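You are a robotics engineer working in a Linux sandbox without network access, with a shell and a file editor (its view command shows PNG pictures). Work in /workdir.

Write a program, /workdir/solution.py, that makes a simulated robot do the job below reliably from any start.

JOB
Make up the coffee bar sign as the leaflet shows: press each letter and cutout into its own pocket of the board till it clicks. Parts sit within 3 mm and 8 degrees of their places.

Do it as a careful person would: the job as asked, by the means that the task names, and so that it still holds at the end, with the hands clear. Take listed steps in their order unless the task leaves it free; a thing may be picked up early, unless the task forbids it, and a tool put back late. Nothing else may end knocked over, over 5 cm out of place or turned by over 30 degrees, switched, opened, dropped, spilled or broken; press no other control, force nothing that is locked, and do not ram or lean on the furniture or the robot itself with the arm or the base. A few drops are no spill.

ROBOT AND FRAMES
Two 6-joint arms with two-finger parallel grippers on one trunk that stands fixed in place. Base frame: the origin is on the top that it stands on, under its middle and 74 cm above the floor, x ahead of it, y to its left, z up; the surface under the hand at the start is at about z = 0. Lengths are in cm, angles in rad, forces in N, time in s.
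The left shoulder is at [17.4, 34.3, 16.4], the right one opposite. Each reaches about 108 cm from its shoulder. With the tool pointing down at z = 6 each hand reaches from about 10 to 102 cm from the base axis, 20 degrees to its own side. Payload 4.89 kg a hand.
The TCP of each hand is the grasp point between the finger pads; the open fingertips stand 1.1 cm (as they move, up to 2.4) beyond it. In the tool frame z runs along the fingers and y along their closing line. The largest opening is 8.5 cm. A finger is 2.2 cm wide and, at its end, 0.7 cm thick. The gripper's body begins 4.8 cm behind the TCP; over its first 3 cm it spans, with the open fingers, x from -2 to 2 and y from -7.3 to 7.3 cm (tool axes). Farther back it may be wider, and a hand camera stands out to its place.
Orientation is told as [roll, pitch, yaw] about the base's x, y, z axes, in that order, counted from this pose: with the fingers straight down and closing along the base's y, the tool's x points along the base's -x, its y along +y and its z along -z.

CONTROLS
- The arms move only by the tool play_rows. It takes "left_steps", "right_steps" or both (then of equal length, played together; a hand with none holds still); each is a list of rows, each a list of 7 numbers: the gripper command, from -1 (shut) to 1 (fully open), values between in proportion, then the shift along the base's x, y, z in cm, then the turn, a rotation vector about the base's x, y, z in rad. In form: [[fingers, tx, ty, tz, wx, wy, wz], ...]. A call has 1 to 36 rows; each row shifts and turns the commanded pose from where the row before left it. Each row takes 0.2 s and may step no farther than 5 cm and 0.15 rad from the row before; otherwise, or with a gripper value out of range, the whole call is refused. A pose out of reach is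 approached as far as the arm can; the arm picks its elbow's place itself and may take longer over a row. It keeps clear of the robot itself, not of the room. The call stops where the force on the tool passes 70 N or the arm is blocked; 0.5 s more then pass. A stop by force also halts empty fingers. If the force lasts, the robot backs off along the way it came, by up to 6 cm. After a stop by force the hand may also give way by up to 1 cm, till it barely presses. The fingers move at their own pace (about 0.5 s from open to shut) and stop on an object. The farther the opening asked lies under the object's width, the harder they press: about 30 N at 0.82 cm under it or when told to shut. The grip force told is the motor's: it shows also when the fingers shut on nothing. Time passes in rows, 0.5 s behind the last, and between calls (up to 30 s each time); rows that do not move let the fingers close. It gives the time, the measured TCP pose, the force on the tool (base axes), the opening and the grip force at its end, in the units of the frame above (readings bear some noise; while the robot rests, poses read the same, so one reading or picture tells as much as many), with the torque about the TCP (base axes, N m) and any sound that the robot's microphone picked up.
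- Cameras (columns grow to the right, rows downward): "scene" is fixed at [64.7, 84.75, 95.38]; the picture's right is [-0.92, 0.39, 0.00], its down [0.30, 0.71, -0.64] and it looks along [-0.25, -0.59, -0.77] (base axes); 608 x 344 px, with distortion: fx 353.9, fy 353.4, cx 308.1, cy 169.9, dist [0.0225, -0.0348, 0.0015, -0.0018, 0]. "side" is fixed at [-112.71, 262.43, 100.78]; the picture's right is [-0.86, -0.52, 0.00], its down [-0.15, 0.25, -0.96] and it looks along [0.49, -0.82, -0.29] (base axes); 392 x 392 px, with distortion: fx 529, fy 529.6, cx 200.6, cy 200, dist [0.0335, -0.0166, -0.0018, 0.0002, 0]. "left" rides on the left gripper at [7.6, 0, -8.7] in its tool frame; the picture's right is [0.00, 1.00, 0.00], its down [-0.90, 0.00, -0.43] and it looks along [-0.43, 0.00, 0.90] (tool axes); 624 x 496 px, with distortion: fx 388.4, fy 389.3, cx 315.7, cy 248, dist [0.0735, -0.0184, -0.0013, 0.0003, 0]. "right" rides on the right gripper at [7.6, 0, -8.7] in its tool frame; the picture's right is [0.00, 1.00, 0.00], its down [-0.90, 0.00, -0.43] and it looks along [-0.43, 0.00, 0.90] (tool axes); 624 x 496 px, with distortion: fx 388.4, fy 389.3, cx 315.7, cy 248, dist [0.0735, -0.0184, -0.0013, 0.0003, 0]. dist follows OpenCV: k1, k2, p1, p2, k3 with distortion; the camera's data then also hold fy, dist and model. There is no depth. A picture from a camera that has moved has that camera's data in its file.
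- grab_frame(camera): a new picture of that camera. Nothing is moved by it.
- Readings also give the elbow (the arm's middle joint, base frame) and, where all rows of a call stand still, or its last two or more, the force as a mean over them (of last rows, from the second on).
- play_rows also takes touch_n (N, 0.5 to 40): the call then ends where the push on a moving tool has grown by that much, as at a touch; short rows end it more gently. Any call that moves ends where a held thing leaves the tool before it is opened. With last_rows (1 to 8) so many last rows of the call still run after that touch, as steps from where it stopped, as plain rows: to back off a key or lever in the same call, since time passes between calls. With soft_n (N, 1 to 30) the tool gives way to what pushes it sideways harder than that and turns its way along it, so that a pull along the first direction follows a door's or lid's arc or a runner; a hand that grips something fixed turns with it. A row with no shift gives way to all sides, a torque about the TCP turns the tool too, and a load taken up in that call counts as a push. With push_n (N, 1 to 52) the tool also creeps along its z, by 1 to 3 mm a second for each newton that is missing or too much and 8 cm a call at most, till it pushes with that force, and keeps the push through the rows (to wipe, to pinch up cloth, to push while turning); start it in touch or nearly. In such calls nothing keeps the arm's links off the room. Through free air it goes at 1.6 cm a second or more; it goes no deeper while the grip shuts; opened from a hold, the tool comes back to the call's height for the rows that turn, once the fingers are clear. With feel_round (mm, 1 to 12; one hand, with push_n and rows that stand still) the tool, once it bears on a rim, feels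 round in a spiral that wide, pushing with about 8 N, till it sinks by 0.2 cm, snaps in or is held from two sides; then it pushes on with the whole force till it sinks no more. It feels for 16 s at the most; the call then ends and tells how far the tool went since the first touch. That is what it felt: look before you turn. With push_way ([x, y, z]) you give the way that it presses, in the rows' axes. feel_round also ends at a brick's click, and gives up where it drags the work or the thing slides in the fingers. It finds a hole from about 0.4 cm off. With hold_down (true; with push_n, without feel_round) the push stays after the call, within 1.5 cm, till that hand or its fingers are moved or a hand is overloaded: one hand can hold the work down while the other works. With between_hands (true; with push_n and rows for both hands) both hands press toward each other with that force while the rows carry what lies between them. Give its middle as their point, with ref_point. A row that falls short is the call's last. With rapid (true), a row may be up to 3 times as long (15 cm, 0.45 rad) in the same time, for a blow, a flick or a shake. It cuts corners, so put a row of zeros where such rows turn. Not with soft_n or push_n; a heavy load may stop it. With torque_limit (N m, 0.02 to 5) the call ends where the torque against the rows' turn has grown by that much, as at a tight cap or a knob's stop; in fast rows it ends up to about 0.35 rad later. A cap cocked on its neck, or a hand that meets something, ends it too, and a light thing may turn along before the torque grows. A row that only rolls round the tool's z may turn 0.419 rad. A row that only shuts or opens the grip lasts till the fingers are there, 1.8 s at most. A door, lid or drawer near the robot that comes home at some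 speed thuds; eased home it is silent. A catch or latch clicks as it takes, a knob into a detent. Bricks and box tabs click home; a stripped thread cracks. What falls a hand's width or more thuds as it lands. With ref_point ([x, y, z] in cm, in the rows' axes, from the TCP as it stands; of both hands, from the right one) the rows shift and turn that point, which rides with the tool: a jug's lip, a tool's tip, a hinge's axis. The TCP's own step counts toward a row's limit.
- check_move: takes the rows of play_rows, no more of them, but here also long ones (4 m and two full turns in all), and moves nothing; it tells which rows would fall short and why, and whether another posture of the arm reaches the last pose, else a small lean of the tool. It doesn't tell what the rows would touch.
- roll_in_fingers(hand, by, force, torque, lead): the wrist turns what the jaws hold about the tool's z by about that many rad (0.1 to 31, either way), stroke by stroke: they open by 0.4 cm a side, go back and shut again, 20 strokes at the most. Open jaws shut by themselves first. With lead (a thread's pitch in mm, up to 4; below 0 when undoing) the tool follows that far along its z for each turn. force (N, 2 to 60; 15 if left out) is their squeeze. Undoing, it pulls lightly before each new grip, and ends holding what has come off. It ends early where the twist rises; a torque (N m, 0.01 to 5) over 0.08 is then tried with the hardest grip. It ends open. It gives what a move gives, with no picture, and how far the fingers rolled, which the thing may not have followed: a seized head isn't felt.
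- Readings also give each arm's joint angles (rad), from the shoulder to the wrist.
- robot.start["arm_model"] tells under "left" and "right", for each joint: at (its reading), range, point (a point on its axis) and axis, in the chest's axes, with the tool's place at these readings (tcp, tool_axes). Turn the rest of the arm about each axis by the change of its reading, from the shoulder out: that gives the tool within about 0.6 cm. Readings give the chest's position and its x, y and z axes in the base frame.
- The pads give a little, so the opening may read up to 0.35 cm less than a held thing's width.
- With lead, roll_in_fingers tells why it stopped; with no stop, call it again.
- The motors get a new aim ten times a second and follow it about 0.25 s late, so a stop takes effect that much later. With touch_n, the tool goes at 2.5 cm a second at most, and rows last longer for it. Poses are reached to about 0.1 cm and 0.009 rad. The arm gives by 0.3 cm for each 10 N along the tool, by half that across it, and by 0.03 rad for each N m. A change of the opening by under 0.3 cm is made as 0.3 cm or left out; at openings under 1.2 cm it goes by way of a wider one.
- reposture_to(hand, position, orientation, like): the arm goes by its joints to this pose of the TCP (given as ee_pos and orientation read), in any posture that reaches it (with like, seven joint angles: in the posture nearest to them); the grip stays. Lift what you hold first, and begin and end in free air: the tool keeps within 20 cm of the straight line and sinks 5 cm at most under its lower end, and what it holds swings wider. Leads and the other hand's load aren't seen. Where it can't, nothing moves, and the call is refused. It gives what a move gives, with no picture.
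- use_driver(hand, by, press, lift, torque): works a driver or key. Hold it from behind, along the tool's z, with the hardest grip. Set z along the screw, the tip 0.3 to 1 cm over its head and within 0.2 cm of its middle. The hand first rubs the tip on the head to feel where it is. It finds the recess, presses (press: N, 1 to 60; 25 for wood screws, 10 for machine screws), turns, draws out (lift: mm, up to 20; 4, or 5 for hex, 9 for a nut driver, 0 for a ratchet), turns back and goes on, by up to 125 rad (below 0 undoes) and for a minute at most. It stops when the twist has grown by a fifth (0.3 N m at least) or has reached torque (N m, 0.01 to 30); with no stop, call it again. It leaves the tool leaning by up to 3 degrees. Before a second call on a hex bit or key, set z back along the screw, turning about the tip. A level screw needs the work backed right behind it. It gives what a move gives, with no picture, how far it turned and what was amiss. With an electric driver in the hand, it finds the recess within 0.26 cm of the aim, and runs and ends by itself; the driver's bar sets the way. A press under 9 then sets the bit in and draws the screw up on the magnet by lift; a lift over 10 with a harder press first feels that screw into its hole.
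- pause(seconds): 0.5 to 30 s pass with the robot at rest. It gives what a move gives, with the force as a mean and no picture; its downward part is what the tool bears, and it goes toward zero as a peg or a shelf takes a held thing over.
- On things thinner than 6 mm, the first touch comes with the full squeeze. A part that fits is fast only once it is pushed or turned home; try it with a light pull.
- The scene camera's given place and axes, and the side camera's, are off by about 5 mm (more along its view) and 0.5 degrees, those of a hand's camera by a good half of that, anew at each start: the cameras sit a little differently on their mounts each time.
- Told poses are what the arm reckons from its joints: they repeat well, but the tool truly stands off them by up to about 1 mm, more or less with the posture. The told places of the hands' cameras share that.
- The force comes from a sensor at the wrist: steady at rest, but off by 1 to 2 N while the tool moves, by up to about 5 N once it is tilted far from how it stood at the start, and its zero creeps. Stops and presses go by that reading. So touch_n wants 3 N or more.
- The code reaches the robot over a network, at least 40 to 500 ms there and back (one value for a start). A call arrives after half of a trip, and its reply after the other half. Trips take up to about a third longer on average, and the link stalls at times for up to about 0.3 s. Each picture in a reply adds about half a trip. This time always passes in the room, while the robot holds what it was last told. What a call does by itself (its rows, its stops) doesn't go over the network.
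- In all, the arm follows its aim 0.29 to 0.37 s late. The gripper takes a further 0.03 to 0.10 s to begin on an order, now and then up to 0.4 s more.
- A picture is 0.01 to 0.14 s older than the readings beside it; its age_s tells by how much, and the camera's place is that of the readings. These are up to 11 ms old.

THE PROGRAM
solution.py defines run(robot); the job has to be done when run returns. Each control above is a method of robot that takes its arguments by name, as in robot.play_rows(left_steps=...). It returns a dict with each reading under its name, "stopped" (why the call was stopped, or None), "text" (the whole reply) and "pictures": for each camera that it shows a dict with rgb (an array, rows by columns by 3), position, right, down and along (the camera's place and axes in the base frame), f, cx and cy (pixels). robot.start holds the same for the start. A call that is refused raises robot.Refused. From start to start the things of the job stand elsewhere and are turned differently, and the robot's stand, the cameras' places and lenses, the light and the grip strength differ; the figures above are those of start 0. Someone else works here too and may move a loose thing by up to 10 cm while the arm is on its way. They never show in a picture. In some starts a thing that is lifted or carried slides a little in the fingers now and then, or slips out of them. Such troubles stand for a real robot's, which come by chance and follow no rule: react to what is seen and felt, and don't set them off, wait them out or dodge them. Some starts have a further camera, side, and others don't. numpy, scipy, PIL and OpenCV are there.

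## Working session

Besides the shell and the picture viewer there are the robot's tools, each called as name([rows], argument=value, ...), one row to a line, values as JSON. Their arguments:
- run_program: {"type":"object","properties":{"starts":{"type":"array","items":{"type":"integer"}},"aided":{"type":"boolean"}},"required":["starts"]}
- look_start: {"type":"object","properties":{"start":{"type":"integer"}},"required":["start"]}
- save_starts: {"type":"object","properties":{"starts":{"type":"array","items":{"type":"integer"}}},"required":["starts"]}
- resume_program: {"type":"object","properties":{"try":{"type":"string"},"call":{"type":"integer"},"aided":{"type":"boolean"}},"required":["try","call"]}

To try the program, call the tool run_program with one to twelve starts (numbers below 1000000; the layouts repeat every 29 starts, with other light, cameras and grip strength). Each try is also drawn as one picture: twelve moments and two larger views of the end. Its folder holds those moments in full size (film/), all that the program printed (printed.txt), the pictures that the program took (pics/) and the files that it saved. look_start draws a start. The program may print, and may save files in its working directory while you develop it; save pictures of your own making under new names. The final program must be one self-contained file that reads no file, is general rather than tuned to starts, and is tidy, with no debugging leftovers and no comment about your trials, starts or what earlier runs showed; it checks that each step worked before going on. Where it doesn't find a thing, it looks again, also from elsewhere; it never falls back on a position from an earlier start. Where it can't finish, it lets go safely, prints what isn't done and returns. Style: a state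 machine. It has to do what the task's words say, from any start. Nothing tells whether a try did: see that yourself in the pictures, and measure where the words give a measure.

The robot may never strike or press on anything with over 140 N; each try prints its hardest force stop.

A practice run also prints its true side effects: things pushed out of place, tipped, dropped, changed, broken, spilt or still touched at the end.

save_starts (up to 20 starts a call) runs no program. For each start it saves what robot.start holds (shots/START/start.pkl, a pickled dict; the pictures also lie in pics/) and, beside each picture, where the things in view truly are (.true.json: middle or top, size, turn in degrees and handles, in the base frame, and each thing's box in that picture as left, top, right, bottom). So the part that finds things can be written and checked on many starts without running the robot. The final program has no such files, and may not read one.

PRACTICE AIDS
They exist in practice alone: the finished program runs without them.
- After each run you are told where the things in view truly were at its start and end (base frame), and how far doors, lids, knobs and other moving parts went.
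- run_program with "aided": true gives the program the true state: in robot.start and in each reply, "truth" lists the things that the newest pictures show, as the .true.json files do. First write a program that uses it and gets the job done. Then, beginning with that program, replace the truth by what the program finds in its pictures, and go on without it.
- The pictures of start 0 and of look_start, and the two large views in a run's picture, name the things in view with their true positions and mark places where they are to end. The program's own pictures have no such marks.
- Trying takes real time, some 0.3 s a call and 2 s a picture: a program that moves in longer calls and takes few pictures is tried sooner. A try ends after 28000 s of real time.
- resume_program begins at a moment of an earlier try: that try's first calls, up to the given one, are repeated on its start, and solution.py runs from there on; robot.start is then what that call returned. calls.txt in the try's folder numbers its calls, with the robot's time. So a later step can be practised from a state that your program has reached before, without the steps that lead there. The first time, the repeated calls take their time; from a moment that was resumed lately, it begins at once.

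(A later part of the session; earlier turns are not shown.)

```bash
cd /workdir && cat src/p9_job.py
```

```text
# ---------------------------------------------------------------- the job

MAX_SETBACKS = 9                # for one pocket, before it is left empty
NUDGE, PRESS, HARD_PRESS = 8.0, 22.0, 40.0      # twice on a held part, then with the fingertips
# Where a part is tried, in steps along the tool's x and y, while it comes down on its pocket's rim.
PROBES = (-0.03, 0) + 0.12 * np.array([
    (0, 0), (-1, 0), (1, 0), (0, 1), (0, -1), (0, 0), (-2, 0), (2, 0), (-1, -1), (1, 1),
    (-1, 1), (1, -1), (0, 2), (0, -2), (-3, 0), (3, 0), (-2, -1), (2, 1), (-2, 1), (2, -1)])


class Job:
    """The state machine. Each state is a method that returns the next one."""

    def __init__(self, robot):
        self.refused = robot.Refused
        self.room = Room([Arm(name, robot.start["arm_model"][name]) for name in ("left", "right")],
                         [picture["position"] for name, picture in robot.start["pictures"].items()
                          if name not in ("left", "right")])
        self.hands = Hands(robot, self.room)
        self.scout = Scout(self.room)
        self.planner = Planner(self.room)
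        self.arm = self.room.arms[0]
        self.calibrated = set()
        self.setbacks = np.zeros(len(POCKETS), int)
        self.reasons = {}       # pocket: what last went wrong with it
        self.pocket = 0
        self.move = None
        self.held = None        # the held part's pose in the tool frame
        self.pushed = False     # whether it has been pushed on since that was measured
        self.target = None      # the tool's pose that seats it
        self.in_sight = []      # the parts in the picture taken from where the hand now stands
        self.lost = None        # the part that is being looked for, where it last was
        self.pressed = None     # the part that did not click when it was pressed last
        self.looks = 0          # at a part, since the last grasp
        self.set_downs = 0      # for this pocket, since the last setback
        self.inspections = 0

    def run(self):
        state = self.survey
        while state is not None:
            try:
                state = state()
            except Slipped:
                state = self.lost_hold
            except (Trouble, self.refused) as trouble:
                state = self.after_trouble(state, trouble)
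        self.report()

    @property
    def kind(self):
        return POCKETS[self.pocket][0]

    @property
    def seat(self):
        return seat_pose(self.room.board, self.pocket)

    def candidates(self):
        """The best seen of the parts that suit the pocket, no more than are missing."""
        parts = [part for part in self.room.loose if part.kind is self.kind]
        return sorted(parts, key=lambda part: part.distance / (part.quality + 0.01))[:self.room.missing(self.kind)]

    def setback(self, reason):
        self.setbacks[self.pocket] += 1
        self.reasons[self.pocket] = reason
        self.set_downs = 0

    def after_trouble(self, state, trouble):
        self.setback(str(trouble))
        if state == self.finish:
            return None
        if self.setbacks.max() > 3 * MAX_SETBACKS:
            return self.finish
        if self.held is not None:
            give_up = state == self.put_aside or self.setbacks[self.pocket] > MAX_SETBACKS + 2
            return self.let_go if give_up else self.put_aside
        if self.room.leaflet is None:
            return self.survey if self.setbacks.max() < 3 else self.finish
        return self.choose

    # ---- looking

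    def note(self, view):
        room = self.room
        self.scout.note(view)
        found = note_parts(view, room)
        room.right_wall = min([room.right_wall] + [part.pose[1, 3] - 26 for part in found if part.quality > 0.6])
        return found

    def look_round(self):
        """A picture from above of whatever the scout wants most."""
        for self.arm, posture in self.scout.best_views(self.hands.postures()):
            return self.hands.go_look(self.arm, posture)
        raise Trouble("there is no free place to look from")

    def looks_at(self, point, distance, count, slant=0.0, arms=None):
        """Pictures of a point from different sides."""
        for arm in arms or (self.arm, self.room.other(self.arm)):
            postures = self.scout.views_of(arm, point, distance, self.hands.posture(arm), slant)
            for posture in itertools.islice(postures, count):
                self.arm, count = arm, count - 1
                yield self.hands.go_look(arm, posture)

    def registered(self, view):
        """The view, its camera's place corrected by the board if that is in sight."""
        board, share, count = fit_board(view, self.room, self.room.board, KNOWN_BOARD)
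        if share > 0.5 and count > 60:
            view.camera = self.room.board @ inverse(board) @ view.camera
        return view

    def survey(self):
        """Finds the board and the leaflet from high above, and then the parts."""
        room, hands = self.room, self.hands
        balls = room.arms[1].balls(hands.posture(room.arms[1]))
        room.right_wall = min(room.right_wall, (balls[:, 1] - balls[:, 3]).min() - 1)
        for arm in room.arms:
            hands.rise(arm, Scout.HIGH + 2 - hands.pose(arm)[2, 3])
        self.scout.want(np.array([32, 0]), 40)
        views = []
        while room.board is None:
            if len(views) == 10:
                raise Trouble("the board was not found")
            views.append(self.look_round())
            room.board = find_board(views[-1], room)
        middle = room.board[1, 3]
        room.right_wall = min(room.right_wall, middle - 70)
        for aside in (0, 15, -15):
            views += self.looks_at(np.array([60, middle + aside, 10]), 46, 1)
            leaflet, score = find_leaflet(views[-4:])
            if score > 0.38:
                break
        else:
            raise Trouble("the leaflet was not found")
        room.leaflet = leaflet
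        self.scout.want(room.board[:3, 3], 45)
        for view in views:
            view.hide(LEAFLET, leaflet)
            self.note(view)
        for _ in range(9):
            sure = [part.kind for part in room.loose if part.quality > 0.55]
            if all(sure.count(kind) >= room.missing(kind) for kind in KINDS.values()):
                break
            self.note(self.look_round())
        return self.choose

    def calibrate(self):
        """Finds out how the hand's camera sits, from the board as seen from several sides."""
        room, arm, sightings = self.room, self.move.arm, []
        for view in self.looks_at(room.board[:3, 3], 27, 5, arms=[arm]):
            pose, share, count = max((fit_board(view, room, shifted(room.board, (x, y, 0)), ROUGH_BOARD)
                                      for x in (-0.7, 0, 0.7) for y in (-0.7, 0, 0.7)), key=lambda fit: fit[1])
            if share > 0.6 and count > 100:
                sightings.append((view.told, inverse(view.camera) @ pose))
            if len(sightings) == 3:
                break
        if len(sightings) < 2:
            return self.find_board_again
        self.hands.mounts[arm], room.board = fit_mount(sightings, room.board)
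        self.calibrated.add(arm)
        return self.approach

    def find_board_again(self):
        self.setback("the board was not where it had been")
        for view in self.looks_at(self.room.board[:3, 3], 42, 4):
            board = find_board(view, self.room)
            if board is not None:
                self.room.board = board
                return self.choose
        raise Trouble("the board was not found")

    def locate(self):
        """Looks for a part near where it last was: from above and, unless it lies flat, from all round."""
        room, lost = self.room, self.lost
        place, colour, self.lost = np.r_[lost.pose[:2, 3], THICK], lost.kind.colour, None
        room.fallen.add(lost.kind)
        before = [part for part in room.loose if part.kind.colour == colour]
        for view in map(self.registered, self.looks_at(place, 30, 2)):
            fresh = [part for part in self.note(view) if part.kind.colour == colour
                     and all(old.kind is not part.kind or gap(old.pose, part.pose)[0] > 2 for old in before)]
            for part in fresh:
                if part.kind is lost.kind and part.quality > 0.7:
                    part.succeed(lost)
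                    return self.approach
                if part.quality < 0.75 or sum(old.kind is part.kind for old in before) >= room.missing(part.kind):
                    room.loose.remove(part)
            seen = stray_place([view], [stray_votes(view, room, colour)], room, place, 14)
            if seen is not None:
                place = seen
                break
        views = list(map(self.registered, self.looks_at(place, 22, 4, slant=-0.3)))
        votes = [stray_votes(view, room, colour) for view in views]
        place = stray_place(views, votes, room, place, 8)
        part = None if place is None else find_stray(views, votes, lost.kind, place)
        if part is not None and part.quality > 0.3:
            part.succeed(lost)
            room.loose.append(part)
        return self.approach

    def search(self):
        """Looks for a part all over the table, and then on the board."""
        room, middle = self.room, self.room.board[:3, 3]
        self.scout.want(middle, 40)
        for part in room.loose:     # it may have been taken for another
            part.quality = min(part.quality, 0.55)
        for number in range(14):
            if number == 4:
                room.fallen.add(self.kind)
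            self.note(self.look_round())
            if self.candidates():
                return self.approach
        views = list(map(self.registered, self.looks_at(middle, 36, 3)))
        place = stray_place(views, [stray_votes(view, room, self.kind.colour) for view in views], room, middle, 22)
        if place is not None:
            self.lost = Part(self.kind, pose_of(place))
        self.setbacks[self.pocket] += 2
        raise Trouble("the part was not found")

    # ---- fetching a part

    def choose(self):
        """The next pocket in the leaflet's order."""
        waiting = [i for i in range(len(POCKETS)) if i not in self.room.filled and self.setbacks[i] < MAX_SETBACKS]
        if not waiting:
            return self.inspect
        if self.pocket != waiting[0]:
            self.pocket, self.lost, self.set_downs = waiting[0], None, 0
        self.in_sight, self.looks = [], 0
        return self.approach

    def lose_track(self, part, reason):
        """Forgets where a part is, so that it is looked for anew."""
        self.room.loose = [other for other in self.room.loose if other is not part]
        self.lost = part
        raise Trouble(reason)

    def approach(self):
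        """Goes above a part and looks, till the picture shows the part below the hand."""
        hands, parts = self.hands, self.candidates()
        if self.lost is not None:
            return self.locate
        if not parts:
            return self.search
        if any(part.sits_at(self.seat) and part.flips() == 0 and part is not self.pressed for part in parts):
            return self.press_home
        move = self.move = self.planner.plan(self.pocket, parts, hands.postures())
        if move is None:
            self.lose_track(parts[-1], "no hand can bring the part to its pocket")
        if move.arm not in self.calibrated:
            return self.calibrate
        part, high = move.part, self.room.travel_height() + 0.3
        above = raised(move.pick, max(LOOK_HEIGHT, high))
        distance, angle = gap(hands.pose(move.arm), above)
        if part in self.in_sight and distance < 1.2 and angle < 0.25:
            return self.take
        self.arm = move.arm
        hands.park(self.room.other(self.arm))
        hands.clear(self.arm)
        hands.open(self.arm, move.opening)
        if not (hands.can_reach(self.arm, move.pick, above)
                and hands.can_reach(self.arm, move.place, raised(move.place, high))):
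            if len(self.room.barred) % 12 == 0:
                raise Trouble("the arms cannot get to the part or its place")
            return self.approach
        self.looks += 1
        if self.looks > 5:
            self.lose_track(part, "the part could not be made out")
        hands.travel(self.arm, self.arm.posture(above))
        if not part.on_table() or part in self.in_sight and self.looks > 2:
            return self.take
        return self.look_below

    def look_below(self):
        """Measures the part that is to be taken, which may have been moved meanwhile."""
        part, count = self.move.part, len(self.candidates())
        view = self.hands.look(self.arm, part.pose)
        self.in_sight = [found for found in self.note(view) if found.quality > 0.5]
        if part in self.room.loose:
            pose, share, _ = fit_part([view], part.kind, part.pose, LYING, NEAR)
            if share < 0.6:
                self.lose_track(part, "the part could not be made out")
            part.pose = part.kind.settled(pose)
            self.in_sight.append(part)
        elif len(self.candidates()) < count:
            self.lost = part
        return self.approach

    def take(self):
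        """Sinks round the part, makes sure that it is between the fingers and grips it."""
        hands, arm, move, part = self.hands, self.arm, self.move, self.move.part
        self.in_sight, hands.asked[arm] = [], move.opening
        if hands.play(arm, hands.steps_through(arm, (raised(move.pick, 4), 0.5), (move.pick, 0.5)), touch_n=6):
            hands.straight(arm, raised(hands.pose(arm), 3))
            self.lose_track(part, "the fingers met something on the way down")
        hands.confirm(arm, move.pick)
        flat = part.on_table()
        if flat:
            pose, share, count = fit_part([hands.look(arm, part.pose)], part.kind, part.pose, LYING, NEAR)
            distance, angle = gap(pose, part.pose)
            if count and share < 0.38 or distance > 0.45 or angle > 0.15:
                return self.approach
            part.pose = pose
        self.room.loose.remove(part)
        tool, self.looks, self.pushed = hands.pose(arm), 0, False
        self.held = inverse(move.grasp.tool)
        self.held[[0, 2], 3] = (inverse(tool) @ part.pose)[[0, 2], 3]
        hands.grip(arm, move.grasp.width)
        if not flat:
            return self.lift_stray
        if not -0.5 < hands.gripped - move.grasp.width < 0.35:
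            return self.lost_hold
        view, tool = hands.look(arm, part.pose), hands.pose(arm)
        pose, share, _ = fit_part([view], part.kind, tool @ self.held, IN_FINGERS, NEAR[1:])
        if share > 0.5:
            self.held = inverse(tool) @ pose
        return self.carry

    def lift_stray(self):
        """Lifts gently a part that lay on the board or leant on something."""
        hands, arm = self.hands, self.arm
        start = hands.pose(arm)
        if not hands.straight(arm, raised(start, 1.5), 0.1, touch_n=8):
            return self.carry
        hands.straight(arm, start, 0.2)
        return self.lost_hold

    def load(self):
        return moved(self.held, self.kind.corners)

    def carry(self):
        """Brings the part, low above the table, over the place where it is to go."""
        place = self.move.place
        lowest = min(moved(place, self.load())[:, 2].min(), tip_height(place, self.move.grasp.width))
        above = shifted(place, (self.room.travel_height() + 0.3 - lowest) * UP)
        self.hands.travel(self.arm, self.arm.posture(above), self.load())
        return self.set_down if self.move.pocket is None else self.align

    def lower(self, tool):
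        """Sinks to a tool pose, then on till the held part rests on something."""
        hands, arm = self.hands, self.arm
        tool = shifted(tool, -moved(tool, self.load())[:, 2].min() * UP)
        hands.play(arm, hands.steps_through(arm, (shifted(tool, 0.9 * UP), 0.4), (shifted(tool, -0.4 * UP), 0.1)),
                   touch_n=4)
        hands.unload(arm)

    def set_down(self):
        """Leaves the part on the table, so that it can be taken in a better way."""
        hands, arm, move = self.hands, self.arm, self.move
        self.planner.used_spots.append(move.goal[:3, 3] * (1, 1, 0))
        self.lower(move.place)
        self.room.loose.append(move.part.at(self.kind.settled(hands.pose(arm) @ self.held)))
        self.held = None
        hands.open(arm, hands.opening(arm) + NARROW + 0.1)
        hands.clear(arm)
        self.set_downs += 1
        if self.set_downs > 4:
            raise Trouble("no grasp was found that suits the pocket")
        return self.approach

    # ---- seating it

    def align(self):
        """Measures the part and the board in one picture and works out where the tool has to go."""
        room, hands, arm, width = self.room, self.hands, self.arm, self.move.grasp.width
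        view, tool = hands.look(arm, hands.pose(arm) @ self.held), hands.pose(arm)
        pose = fit_held(view, self.kind, tool, self.held, self.pushed)
        if pose is None or abs(hands.opening(arm) - hands.gripped) > 0.08:
            raise Trouble("the part has turned in the fingers")
        self.held, self.pushed = inverse(tool) @ pose, False
        view.hide(self.kind, pose)
        board, share, count = fit_board(view, room, room.board, KNOWN_BOARD, NEAR)
        if share < 0.55 or count < 30:
            self.calibrated.discard(arm)
            raise Trouble("the pocket could not be made out")
        room.board = flat_pose(*board[:2, 3], BOARD.half, yaw_of(board))
        self.target = self.kind.nearest(seat_pose(board, self.pocket), pose) @ inverse(self.held)
        if self.planner.spare(arm, self.target[None], width, width + NARROW, None, 3, -0.2)[0] <= -0.2:
            raise Trouble("the part has slid too far in the fingers")
        return self.insert

    def depth(self):
        """How far the held part reaches into its pocket."""
        return self.target[2, 3] + POCKET_DEPTH - self.hands.pose(self.arm)[2, 3]

    def insert(self):
        """Lowers the part till it sinks into its pocket, and presses till it clicks."""
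        hands, arm, rim = self.hands, self.arm, 0.0
        level = shifted(self.target, (hands.pose(arm) - self.target)[2, 3] * UP)
        ready = shifted(self.target, (POCKET_DEPTH + 0.9) * UP)
        if hands.play(arm, hands.steps_through(arm, (level, 0.5), (ready, 0.5)), touch_n=6):
            raise Trouble("something was in the way above the pocket")
        for tries, (x, y) in enumerate(PROBES):
            aim = shifted(self.target, (x * self.target[:3, 0] + y * self.target[:3, 1]) * (1, 1, 0))
            if tries:
                up = shifted(hands.pose(arm), 0.7 * UP)
                hands.play(arm, hands.steps_through(arm, (up, 0.4), (shifted(aim, (up - aim)[2, 3] * UP), 0.4)))
            # half of the miss is the joints' play, which is gone with the next move
            trim = 0.5 * (aim - hands.pose(arm))[:2, 3]
            sinks = [(0, 0, -0.12, 0, 0, 0)] * round((0.65 - self.depth()) / 0.12)
            hands.play(arm, [(*trim, -0.2, 0, 0, 0)] + sinks, touch_n=4)
            if not hands.clicked and 0.1 < self.depth() - rim < 0.3:
                hands.press(arm, NUDGE)
                self.pushed = True
            if hands.clicked or self.depth() - rim > 0.3:
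                return self.press
            rim = min(rim, self.depth())
        return self.withdraw

    def press(self):
        hands, arm = self.hands, self.arm
        if not hands.clicked:
            hands.press(arm, PRESS)
        hands.unload(arm)
        self.pushed = True
        return self.release if hands.clicked or self.depth() > 0.3 else self.withdraw

    def withdraw(self):
        self.setback("the part did not go into its pocket")
        self.hands.clear(self.arm, self.load())
        return self.align if self.setbacks[self.pocket] % 2 else self.put_aside

    def release(self):
        """Lets go of the part in its pocket; one that has not clicked is looked at and pressed again."""
        room, hands, arm = self.room, self.hands, self.arm
        part, self.held = self.move.part.at(self.seat), None
        hands.open(arm, self.move.grasp.width + NARROW)
        hands.clear(arm)
        if hands.clicked:
            room.filled.add(self.pocket)
            return self.choose
        room.loose.append(part)
        if not is_seated(hands.look(arm, self.seat), room.board, self.pocket, 0.3):
            self.lose_track(part, "the part did not go into its pocket")
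        return self.press_home

    def press_on(self, pocket):
        """Presses with the fingertips on the part in a pocket; returns how far it then stands proud."""
        hands = self.hands
        for self.arm, tool, opening in self.planner.pressings(pocket, hands.postures())[:1]:
            hands.park(self.room.other(self.arm))
            hands.clear(self.arm)
            hands.asked[self.arm] = opening
            hands.travel(self.arm, self.arm.posture(raised(tool, 2)))
            hands.clicked = False
            hands.straight(self.arm, raised(tool, -0.4), 0.15, touch_n=4)
            hands.press(self.arm, HARD_PRESS)
            hands.unload(self.arm)
            proud = hands.pose(self.arm)[2, 3] - tool[2, 3]
            hands.rise(self.arm, 2)
            return proud
        raise Trouble("no hand can press the part home")

    def press_home(self):
        """Presses a part that lies loose in its pocket. If it does not click there, it is face down."""
        room = self.room
        part = self.pressed = next(part for part in self.candidates() if part.sits_at(self.seat))
        proud = self.press_on(self.pocket)
        if self.hands.clicked:
            room.loose.remove(part)
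            room.filled.add(self.pocket)
            return self.choose
        if abs(proud) > 0.3:
            self.lose_track(part, "the part did not click")
        part.pose, part.face_known = self.seat @ (self.kind.mirrors + self.kind.turns)[0], True
        raise Trouble("the part did not click")

    # ---- mishaps

    def lost_hold(self):
        """The fingers hold nothing, or hold the part askew: they open, and the part is looked for."""
        hands, arm = self.hands, self.arm
        if hands.clicked:
            return self.release
        if not self.move.part.on_table():
            self.planner.failed.append((self.kind, self.move.grasp.width))
        self.lost, self.held = self.move.part.at(hands.pose(arm) @ self.held), None
        hands.open(arm, max(hands.opening(arm), self.move.grasp.width) + 0.6)
        hands.straight(arm, raised(hands.pose(arm), 3))
        raise Trouble("the part slipped from the fingers")

    def put_aside(self):
        hands, arm = self.hands, self.arm
        hands.clear(arm, self.load())
        part, grasp = self.move.part.at(hands.pose(arm) @ self.held), Grasp(inverse(self.held), hands.opening(arm), 0)
        move = self.planner.aside(arm, part, grasp, self.move.opening, hands.postures())
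        if move is None:
            raise Trouble("there is no free place for the part")
        self.move = move
        self.room.fallen.add(self.kind)
        return self.carry

    def let_go(self):
        """Lowers the part where it is, till it rests on something."""
        self.lower(self.hands.pose(self.arm))
        return self.lost_hold

    # ---- the end

    def inspect(self):
        """Looks the sign over, and presses again on any part that looks odd or may have come loose."""
        room, pops = self.room, self.hands.pops
        self.inspections += 1
        if self.inspections > 4 or not room.filled:
            return self.finish
        doubtful = set(room.filled)
        for view in map(self.registered, self.looks_at(room.board[:3, 3], 32, 4)):
            doubtful -= {i for i in doubtful if is_seated(view, room.board, i)}
            if not doubtful:
                break
        for self.pocket in sorted(room.filled):
            if self.pocket in doubtful or any(np.linalg.norm((self.seat[:3, 3] - pop)[:2]) < 7 for pop in pops):
                if abs(self.press_on(self.pocket)) > 0.3:
                    room.filled.remove(self.pocket)
                    self.lose_track(Part(self.kind, self.seat), "the part has left its pocket")
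        return self.finish

    def finish(self):
        """Takes both hands well clear."""
        for arm in (self.arm, self.room.other(self.arm)):
            self.hands.park(arm)
        return None

    def report(self):
        for i, (kind, _, _) in enumerate(POCKETS):
            if i not in self.room.filled:
                print(f"Not done: the {kind.name} of pocket {i + 1}; {self.reasons.get(i, 'its turn never came')}.")
        print(f"{len(self.room.filled)} of {len(POCKETS)} parts are seated.")


def run(robot):
    Job(robot).run()
```

```bash
cd /workdir && cat src/p0_head.py src/p2_arm.py src/p3_room.py
```

```text
"""Makes up the coffee bar sign: every letter and cutout is pressed into its pocket.

Lengths are in cm, angles in rad, forces in N. A pose is a 4 x 4 matrix in the base frame.
"""
import itertools
import re

import cv2
import numpy as np
from scipy.optimize import least_squares
from scipy.spatial import ConvexHull
from scipy.spatial.transform import Rotation


# ---------------------------------------------------------------- poses

UP = np.array([0, 0, 1.0])


def pose_of(position=(0, 0, 0), rotvec=(0, 0, 0)):
    pose = np.eye(4)
    pose[:3, :3] = Rotation.from_rotvec(rotvec).as_matrix()
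    pose[:3, 3] = position
    return pose


def flat_pose(x, y, z, yaw=0.0):
    return pose_of((x, y, z), (0, 0, yaw))


def inverse(pose):
    out = np.eye(4)
    out[:3, :3] = pose[:3, :3].T
    out[:3, 3] = -pose[:3, :3].T @ pose[:3, 3]
    return out


def moved(pose, points):
    return np.asarray(points, float) @ pose[:3, :3].T + pose[:3, 3]


def shifted(pose, shift):
    out = np.array(pose)
    out[..., :3, 3] += shift
    return out


def step_between(start, goal):
    """Shift and rotation vector, in the base's axes, that lead from one pose to another."""
    turn = Rotation.from_matrix(goal[:3, :3] @ start[:3, :3].T).as_rotvec()
    return np.r_[goal[:3, 3] - start[:3, 3], turn]


def stepped(pose, step):
    out = shifted(pose, step[:3])
    out[:3, :3] = Rotation.from_rotvec(step[3:]).as_matrix() @ pose[:3, :3]
    return out


def gap(a, b):
    """Distance and angle between two poses."""
    step = step_between(a, b)
    return np.linalg.norm(step[:3]), np.linalg.norm(step[3:])


def yaw_of(pose):
    return np.arctan2(pose[1, 0], pose[0, 0])


def direction(degrees):
    return np.array([np.cos(np.radians(degrees)), np.sin(np.radians(degrees)), 0])


def unit(v):
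    return v / np.maximum(np.linalg.norm(v, axis=-1, keepdims=True), 1e-9)


# ---------------------------------------------------------------- the arms

UPPER_ARM, FOREARM, WRIST_LINK, WRIST_TO_TCP = 42.5, 39.2, 10.0, 24.2
SHOULDER_HEIGHT, TOOL_OFFSET = 16.4, 13.4
FEET, FOOT_RADIUS = np.array([(6, 42, 5.2), (6, -42, 5.2)]), 9.3    # balls that the robot keeps its hands out of
FULL_OPENING = 8.5
CAMERA_IN_TOOL = pose_of((7.6, 0, -8.7), (0, -0.445, 0)) @ flat_pose(0, 0, 0, np.pi / 2)


def fingertip(opening):
    """How far the fingertips stand beyond the TCP."""
    return np.sqrt(5.67 ** 2 - (opening / 2 - 0.55) ** 2) - 3.2


def raised(tool, by):
    """Tool poses drawn back by a height, as nearly upward as the fingers can slide past a part.
    Beside an arm's foot, which bulges out above the table, the way leans with the fingers."""
    closing, along, tcp = tool[..., :3, 1], tool[..., :3, 2], tool[..., None, :3, 3]
    beside = np.linalg.norm((tcp - FEET)[..., :2], axis=-1).min(-1, keepdims=True) < FOOT_RADIUS + 6
    way = UP - closing[..., 2:] * closing - beside * along
    return shifted(tool, by * way / np.maximum(way[..., 2:], 0.5))


def gripper_balls(opening):
    """The fingers' ends and the rest of the hand as rows of (x, y, z, radius) in the tool frame."""
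    tip, y = fingertip(opening), opening / 2
    pads = [(x, y + 0.38, tip - z, 0.38) for x in (-0.72, 0, 0.72) for z in (0.42, 1.0)]
    backs = [(x, y + 0.75, tip - z, 0.75) for x in (-0.45, 0.45) for z in (1.3, 2.2, 3.2)]
    knuckles = [(0, y + 1.4, tip - 5, 1.9), (0, 3.6 + y * 0.35, tip - 7, 2.3), (0, 4.2 + y * 0.25, -7.5, 2.4)]
    body = [(0, 0, -7.5, 3.9), (0, 0, -11.5, 4.4), (0, 0, -16, 4.6), (-4.2, 0, -10.2, 3.0), (4.8, 0, -11.5, 2.0),
            (8, -1, -10, 2.6), (8, 1, -10, 2.6)]
    fingers, knuckles = np.array(pads + backs), np.array(knuckles)
    mirror = (1, -1, 1, 1)
    return np.vstack([fingers, fingers * mirror]), np.vstack([knuckles, knuckles * mirror, body])


class Arm:
    """One arm. A posture is (heading, reach, height, pitch, lean, roll): the turn of the first joint, the
    TCP's place in the arm's upright plane, and the tool's three angles. Methods take arrays of them."""

    # radii of the balls that link_centres() places: foot, shoulder, upper arm, elbow, forearm, wrist
    LINK_RADII = np.array([7.7, 6.5, 6.8] + [6.9] * 2 + [5.4] * 6 + [6.9, 6.5, 6.2] + [4.5] * 7 + [5.0] * 6)
    MOVING, ROOT, FORE, WRIST = slice(3, 27), slice(0, 11), slice(14, 22), slice(23, 27)

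    def __init__(self, name, model):
        self.name = name
        self.base = np.r_[model["point"][0][:2], 0.0]
        self.side = np.sign(self.base[1])
        limits = np.delete(np.array(model["range"]), 2, 0)
        self.low, self.high = limits[:, 0] + 0.06, limits[:, 1] - 0.06
        self.low[2], self.high[2] = 0.35, min(self.high[2], 2.76)     # the elbow neither straight nor shut
        self.parked = np.array([0, 38.0, 52.0, 0.2, 0, 0])

    def _axes(self, heading):
        cos, sin, zero = np.cos(heading), np.sin(heading), np.zeros_like(heading)
        return np.stack([cos, sin, zero], -1), self.side * np.stack([sin, -cos, zero], -1)

    def _frame(self, posture):
        heading, _, _, pitch, lean, _ = np.moveaxis(posture, -1, 0)
        ahead, inward = self._axes(heading)
        pitch, lean = pitch[..., None], lean[..., None]
        link = np.cos(pitch) * ahead - np.sin(pitch) * UP
        tool = -np.cos(lean) * (np.sin(pitch) * ahead + np.cos(pitch) * UP) - np.sin(lean) * inward
        return ahead, inward, link, tool

    def pose(self, posture):
        ahead, inward, link, tool = self._frame(posture)
        roll = -self.side * posture[..., 5:]
        x = -np.cos(roll) * link + np.sin(roll) * np.cross(link, tool)
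        tcp = (self.base + posture[..., 1:2] * ahead + posture[..., 2:3] * UP
               + (TOOL_OFFSET - WRIST_TO_TCP * np.sin(posture[..., 4:5])) * inward)
        pose = np.zeros(posture.shape[:-1] + (4, 4))
        pose[..., :3, :], pose[..., 3, 3] = np.stack([x, np.cross(tool, x), tool, tcp], -1), 1
        return pose

    def posture(self, pose):
        x, tool, tcp = pose[..., :3, 0], pose[..., :3, 2], pose[..., :3, 3] - self.base
        wrist = tcp - WRIST_TO_TCP * tool
        offset = np.arcsin(TOOL_OFFSET / np.maximum(np.hypot(wrist[..., 0], wrist[..., 1]), TOOL_OFFSET))
        heading = np.arctan2(wrist[..., 1], wrist[..., 0]) + self.side * offset
        ahead, inward = self._axes(heading)
        pitch = np.arctan2(-(tool * ahead).sum(-1), -tool[..., 2])
        lean = -np.arcsin(np.clip((tool * inward).sum(-1), -1, 1))
        link = np.cos(pitch)[..., None] * ahead - np.sin(pitch)[..., None] * UP
        roll = -self.side * np.arctan2((x * np.cross(link, tool)).sum(-1), -(x * link).sum(-1))
        return np.stack([heading, (tcp * ahead).sum(-1), tcp[..., 2], pitch, lean, roll], -1)

    def joints(self, posture):
        heading, reach, height, pitch, lean, roll = np.moveaxis(posture, -1, 0)
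        back = WRIST_TO_TCP * np.cos(lean)
        u = reach + back * np.sin(pitch) - WRIST_LINK * np.cos(pitch)
        v = height + back * np.cos(pitch) + WRIST_LINK * np.sin(pitch) - SHOULDER_HEIGHT
        bend = (u * u + v * v - UPPER_ARM ** 2 - FOREARM ** 2) / (2 * UPPER_ARM * FOREARM)
        elbow = np.arccos(np.clip(bend, -1, 1))
        shoulder = np.arctan2(u, v) - np.arctan2(FOREARM * np.sin(elbow), UPPER_ARM + FOREARM * np.cos(elbow))
        return np.stack([-self.side * heading, shoulder, elbow, shoulder + elbow - pitch, lean + np.pi / 2, roll], -1)

    def in_reach(self, posture):
        joints = self.joints(posture)
        wrist_ahead = posture[..., 1] + WRIST_TO_TCP * np.cos(posture[..., 4]) * np.sin(posture[..., 3])
        return (((joints > self.low) & (joints < self.high)).all(-1) & (wrist_ahead > 10)
                & (np.abs(posture[..., 4]) < 1.15))

    def link_centres(self, posture):
        ahead, inward, link, tool = self._frame(posture)
        joints = self.joints(posture)
        upper, fore = (np.sin(a)[..., None] * ahead + np.cos(a)[..., None] * UP
                       for a in (joints[..., 1], joints[..., 1] + joints[..., 2]))
        foot = self.base + 0 * ahead
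        shoulder = foot + SHOULDER_HEIGHT * UP
        elbow = shoulder + UPPER_ARM * upper
        wrist = elbow + FOREARM * fore
        middle = wrist + TOOL_OFFSET * inward
        last = middle + WRIST_LINK * link
        return np.stack([foot + UP, foot + 9 * UP, shoulder] + [shoulder + d * inward for d in (7.5, 14.5)]
                        + [shoulder + 13.8 * inward + d * upper for d in np.linspace(8, 35, 6)]
                        + [elbow + d * inward for d in (14.5, 7.5, 1)]
                        + [elbow + 0.7 * inward + d * fore for d in np.linspace(7, 34, 7)]
                        + [wrist, wrist + 6 * inward, middle - 2 * link, middle + 4 * link, last - 2 * tool,
                           last + 3.5 * tool], -2)

    def balls(self, posture, opening=FULL_OPENING):
        """The whole arm at one posture."""
        hand = np.vstack(gripper_balls(opening))
        return np.vstack([np.c_[self.link_centres(posture), self.LINK_RADII],
                          np.c_[moved(self.pose(posture), hand[:, :3]), hand[:, 3]]])


def ball_gaps(centres, radii, other_centres, other_radii):
    """For each posture, the least gap between two sets of balls."""
    squares = ((centres ** 2).sum(-1)[..., None] + (other_centres ** 2).sum(-1)[..., None, :]
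               - 2 * centres @ np.swapaxes(other_centres, -1, -2))
    return (np.sqrt(np.maximum(squares, 0)) - radii[:, None] - other_radii).min((-1, -2))


# ---------------------------------------------------------------- what stands where

ROW_SHIFT, ROW_TURN = 4.6, 0.14
BACK_WALL = 76.0
MARGIN = 0.7                    # kept from walls, the leaflet and the robot itself
ARM_MARGIN = 1.2                # kept from the arms on top of that


class Part:
    """A letter or cutout, with how well it fitted (0 to 1) the picture and from how far that was taken.
    Unless `face_known`, its pose may as well be one of those that look the same."""

    def __init__(self, kind, pose, quality=1.0, distance=30.0, face_known=False):
        self.kind, self.pose, self.quality, self.distance = kind, pose, quality, distance
        self.face_known = face_known

    def at(self, pose):
        return Part(self.kind, pose, face_known=self.face_known)

    def succeed(self, earlier):
        """Takes over what was known of the part when it lay elsewhere."""
        if earlier.kind is self.kind and earlier.face_known:
            self.pose, self.face_known = self.kind.nearest(self.pose, earlier.pose), True

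    def turns(self):
        return self.kind.turns if self.face_known else self.kind.symmetries

    def flips(self):
        """How many quarter flips bring it to lie face up."""
        return 1 - round(max((self.pose @ turn)[2, 2] for turn in self.turns()))

    def heights(self):
        z = moved(self.pose, self.kind.corners)[:, 2]
        return z.min(), z.max()

    def on_table(self):
        distance, angle = gap(self.pose, self.kind.settled(self.pose))
        return distance < 0.35 and angle < 0.15

    def sits_at(self, seat):
        distance, angle = self.kind.gap(self.pose, seat)
        return distance < 0.35 and angle < 0.15


def solid_gaps(body, pose, centres, radii):
    """For each set of balls, the least gap to a convex body."""
    gaps = np.linalg.norm(centres - pose[:3, 3], axis=-1) - body.radius - radii
    near = gaps < 3
    local = moved(inverse(pose), centres[near])
    gaps[near] = ((local @ body.planes[:, :3].T + body.planes[:, 3]).max(-1)
                  - np.broadcast_to(radii, near.shape)[near])
    return gaps.min(-1)


class Room:
    """What is known of the surroundings, and which postures and ways are free."""

    def __init__(self, arms, camera_places):
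        self.arms = arms
        self.fixed = [(solid, np.eye(4)) for solid in MAST] + [(CAMERA_BODY, pose_of(p)) for p in camera_places]
        self.board = None
        self.leaflet = None
        self.loose = []
        self.filled = set()
        self.fallen = set()     # kinds of which a part may lie in any way
        self.right_wall = -57.0
        self.barred = []        # (arm, posture) that turned out to be beyond reach

    def other(self, arm):
        return next(a for a in self.arms if a is not arm)

    def missing(self, kind):
        return sum(pocket[0] is kind for i, pocket in enumerate(POCKETS) if i not in self.filled)

    def seated(self):
        return [Part(POCKETS[i][0], seat_pose(self.board, i)) for i in sorted(self.filled)]

    def over_board(self, points, border=0.0):
        if self.board is None:
            return np.zeros(points.shape[:-1], bool)
        local = moved(inverse(self.board), points)
        return (np.abs(local[..., :2]) < np.array(BOARD_SIZE[:2]) / 2 + border).all(-1)

    def over_table(self, points):
        middle = 0 if self.board is None else self.board[1, 3]
        return (np.abs(points[..., 0] - 34) < 40) & (np.abs(points[..., 1] - middle) < 68)

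    def low_things(self, but=None):
        things = [(part.kind, part.pose) for part in self.loose if part is not but]
        if self.board is not None:
            things += [(BOARD, self.board)] + [(part.kind, part.pose) for part in self.seated()]
        return things

    def tall_things(self):
        return self.fixed + ([] if self.leaflet is None else [(LEAFLET, self.leaflet)])

    def travel_height(self):
        """Above this, nothing that lies on the table is met."""
        if self.leaflet is None:
            return 0.0
        return 0.9 + max([BOARD_SIZE[2] - POCKET_DEPTH + THICK] + [part.heights()[1] for part in self.loose])

    def clearance(self, arm, postures, opening, travelling=False, load=None, but=None, other=None):
        """For each posture the room to spare, below zero where it is blocked or out of reach.

        `load` holds the corners of a held part in the tool frame, `other` the other arm's posture."""
        spare = np.full(len(postures), -10.0)
        reached = arm.in_reach(postures)
        for barred_arm, posture in self.barred:
            reached &= (barred_arm is not arm) | (row_count(postures, posture) > 0.7)
        if not reached.any():
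            return spare
        fingers, hand = gripper_balls(opening)
        carried = np.zeros((0, 4)) if load is None else np.c_[load, np.zeros(len(load))]
        balls = np.vstack([hand, fingers, carried])
        poses, links = arm.pose(postures[reached]), arm.link_centres(postures[reached])
        tool = balls[:, :3] @ np.swapaxes(poses[:, :3, :3], 1, 2) + poses[:, None, :3, 3]
        centres = np.concatenate([links[:, arm.MOVING], tool], 1)
        radii = np.r_[arm.LINK_RADII[arm.MOVING], balls[:, 3]]
        second = self.other(arm)
        second = second.balls(second.parked if other is None else other)
        gaps = [(BACK_WALL - centres[..., 0] - radii).min(1), (centres[..., 1] - radii - self.right_wall).min(1),
                ball_gaps(centres, radii, second[:, :3], second[:, 3]) - ARM_MARGIN,
                ball_gaps(tool, balls[:, 3], links[:, arm.ROOT], arm.LINK_RADII[arm.ROOT]) - ARM_MARGIN,
                ball_gaps(tool, balls[:, 3], links[:, arm.FORE], arm.LINK_RADII[arm.FORE]),
                ball_gaps(tool, balls[:, 3], FEET, FOOT_RADIUS),
                ball_gaps(links[:, arm.WRIST], arm.LINK_RADII[arm.WRIST], links[:, arm.ROOT],
                          arm.LINK_RADII[arm.ROOT])]
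        gaps += [solid_gaps(body, pose, centres, radii) for body, pose in self.tall_things()]
        gaps = [np.min(gaps, 0) - MARGIN]
        if travelling:
            gaps.append((centres[..., 2] - radii).min(1) - self.travel_height())
        else:
            radii = radii + np.where(radii > 1, 0.4, 0.08)
            gaps.append((centres[..., 2] - radii).min(1))
            gaps += [solid_gaps(body, pose, centres, radii) for body, pose in self.low_things(but)]
        spare[reached] = np.min(gaps, 0)
        return spare

    def route(self, arm, start, goal, opening, load=None, other=None):
        """Postures that lead freely from start to goal when passed straight, or None."""
        def spare(postures):
            return self.clearance(arm, postures, opening, True, load, other=other)

        ends = np.minimum(spare(np.array([start, goal])) - 0.05, 0)
        if ends[1] < -0.5:
            return None

        def free(way):
            for i, (a, b) in enumerate(zip(way, way[1:])):
                share = np.linspace(0, 1, 3 + int(3 * row_count(a, b)))
                allowed = np.minimum((i == 0) * ends[0] * (1 - share ** 2), (i == len(way) - 2) * ends[1] * share)
                if (spare(a + share[:, None] * (b - a)) < allowed).any():
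                    return False
            return True

        if free([start, goal]):
            return [start, goal]
        random = np.random.default_rng(0)
        spread = np.array([0.3, 10, 10, 0.25, 0.25, 0.5])
        rise = np.array([0, 0, 1.0, 0, 0, 0])
        ways = [[start + a * rise, goal + b * rise] for a in (3, 10, 20, 32) for b in (3, 10, 20, 32)]
        for size in np.linspace(0.2, 2.0, 500):
            shares = np.sort(random.random(1 + (random.random() < 0.6)) * 1.4 - 0.2).clip(0, 1)
            ways.append([start + s * (goal - start) + size * (random.normal(size=6) * spread + 6 * rise)
                         for s in shares])
        usable = iter(spare(np.array([via for way in ways for via in way])) > 0.3)
        ways = [[start, *way, goal] for way in ways if all([next(usable) for _ in way])]
        ways.sort(key=lambda way: sum(row_count(a, b) + 2 for a, b in zip(way, way[1:])))
        return next((way for way in ways if free(way)), None)


def row_count(a, b):
    """About how many rows the straight way between two postures takes."""
    d = b - a
    sweep = d[..., 0] * np.hypot((a[..., 1] + b[..., 1]) / 2, TOOL_OFFSET)
    shift = np.sqrt(sweep ** 2 + d[..., 1] ** 2 + d[..., 2] ** 2) + WRIST_TO_TCP * np.abs(d[..., 4])
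    return np.maximum(shift / ROW_SHIFT, np.linalg.norm(d[..., [0, 3, 4, 5]], axis=-1) / ROW_TURN)
```

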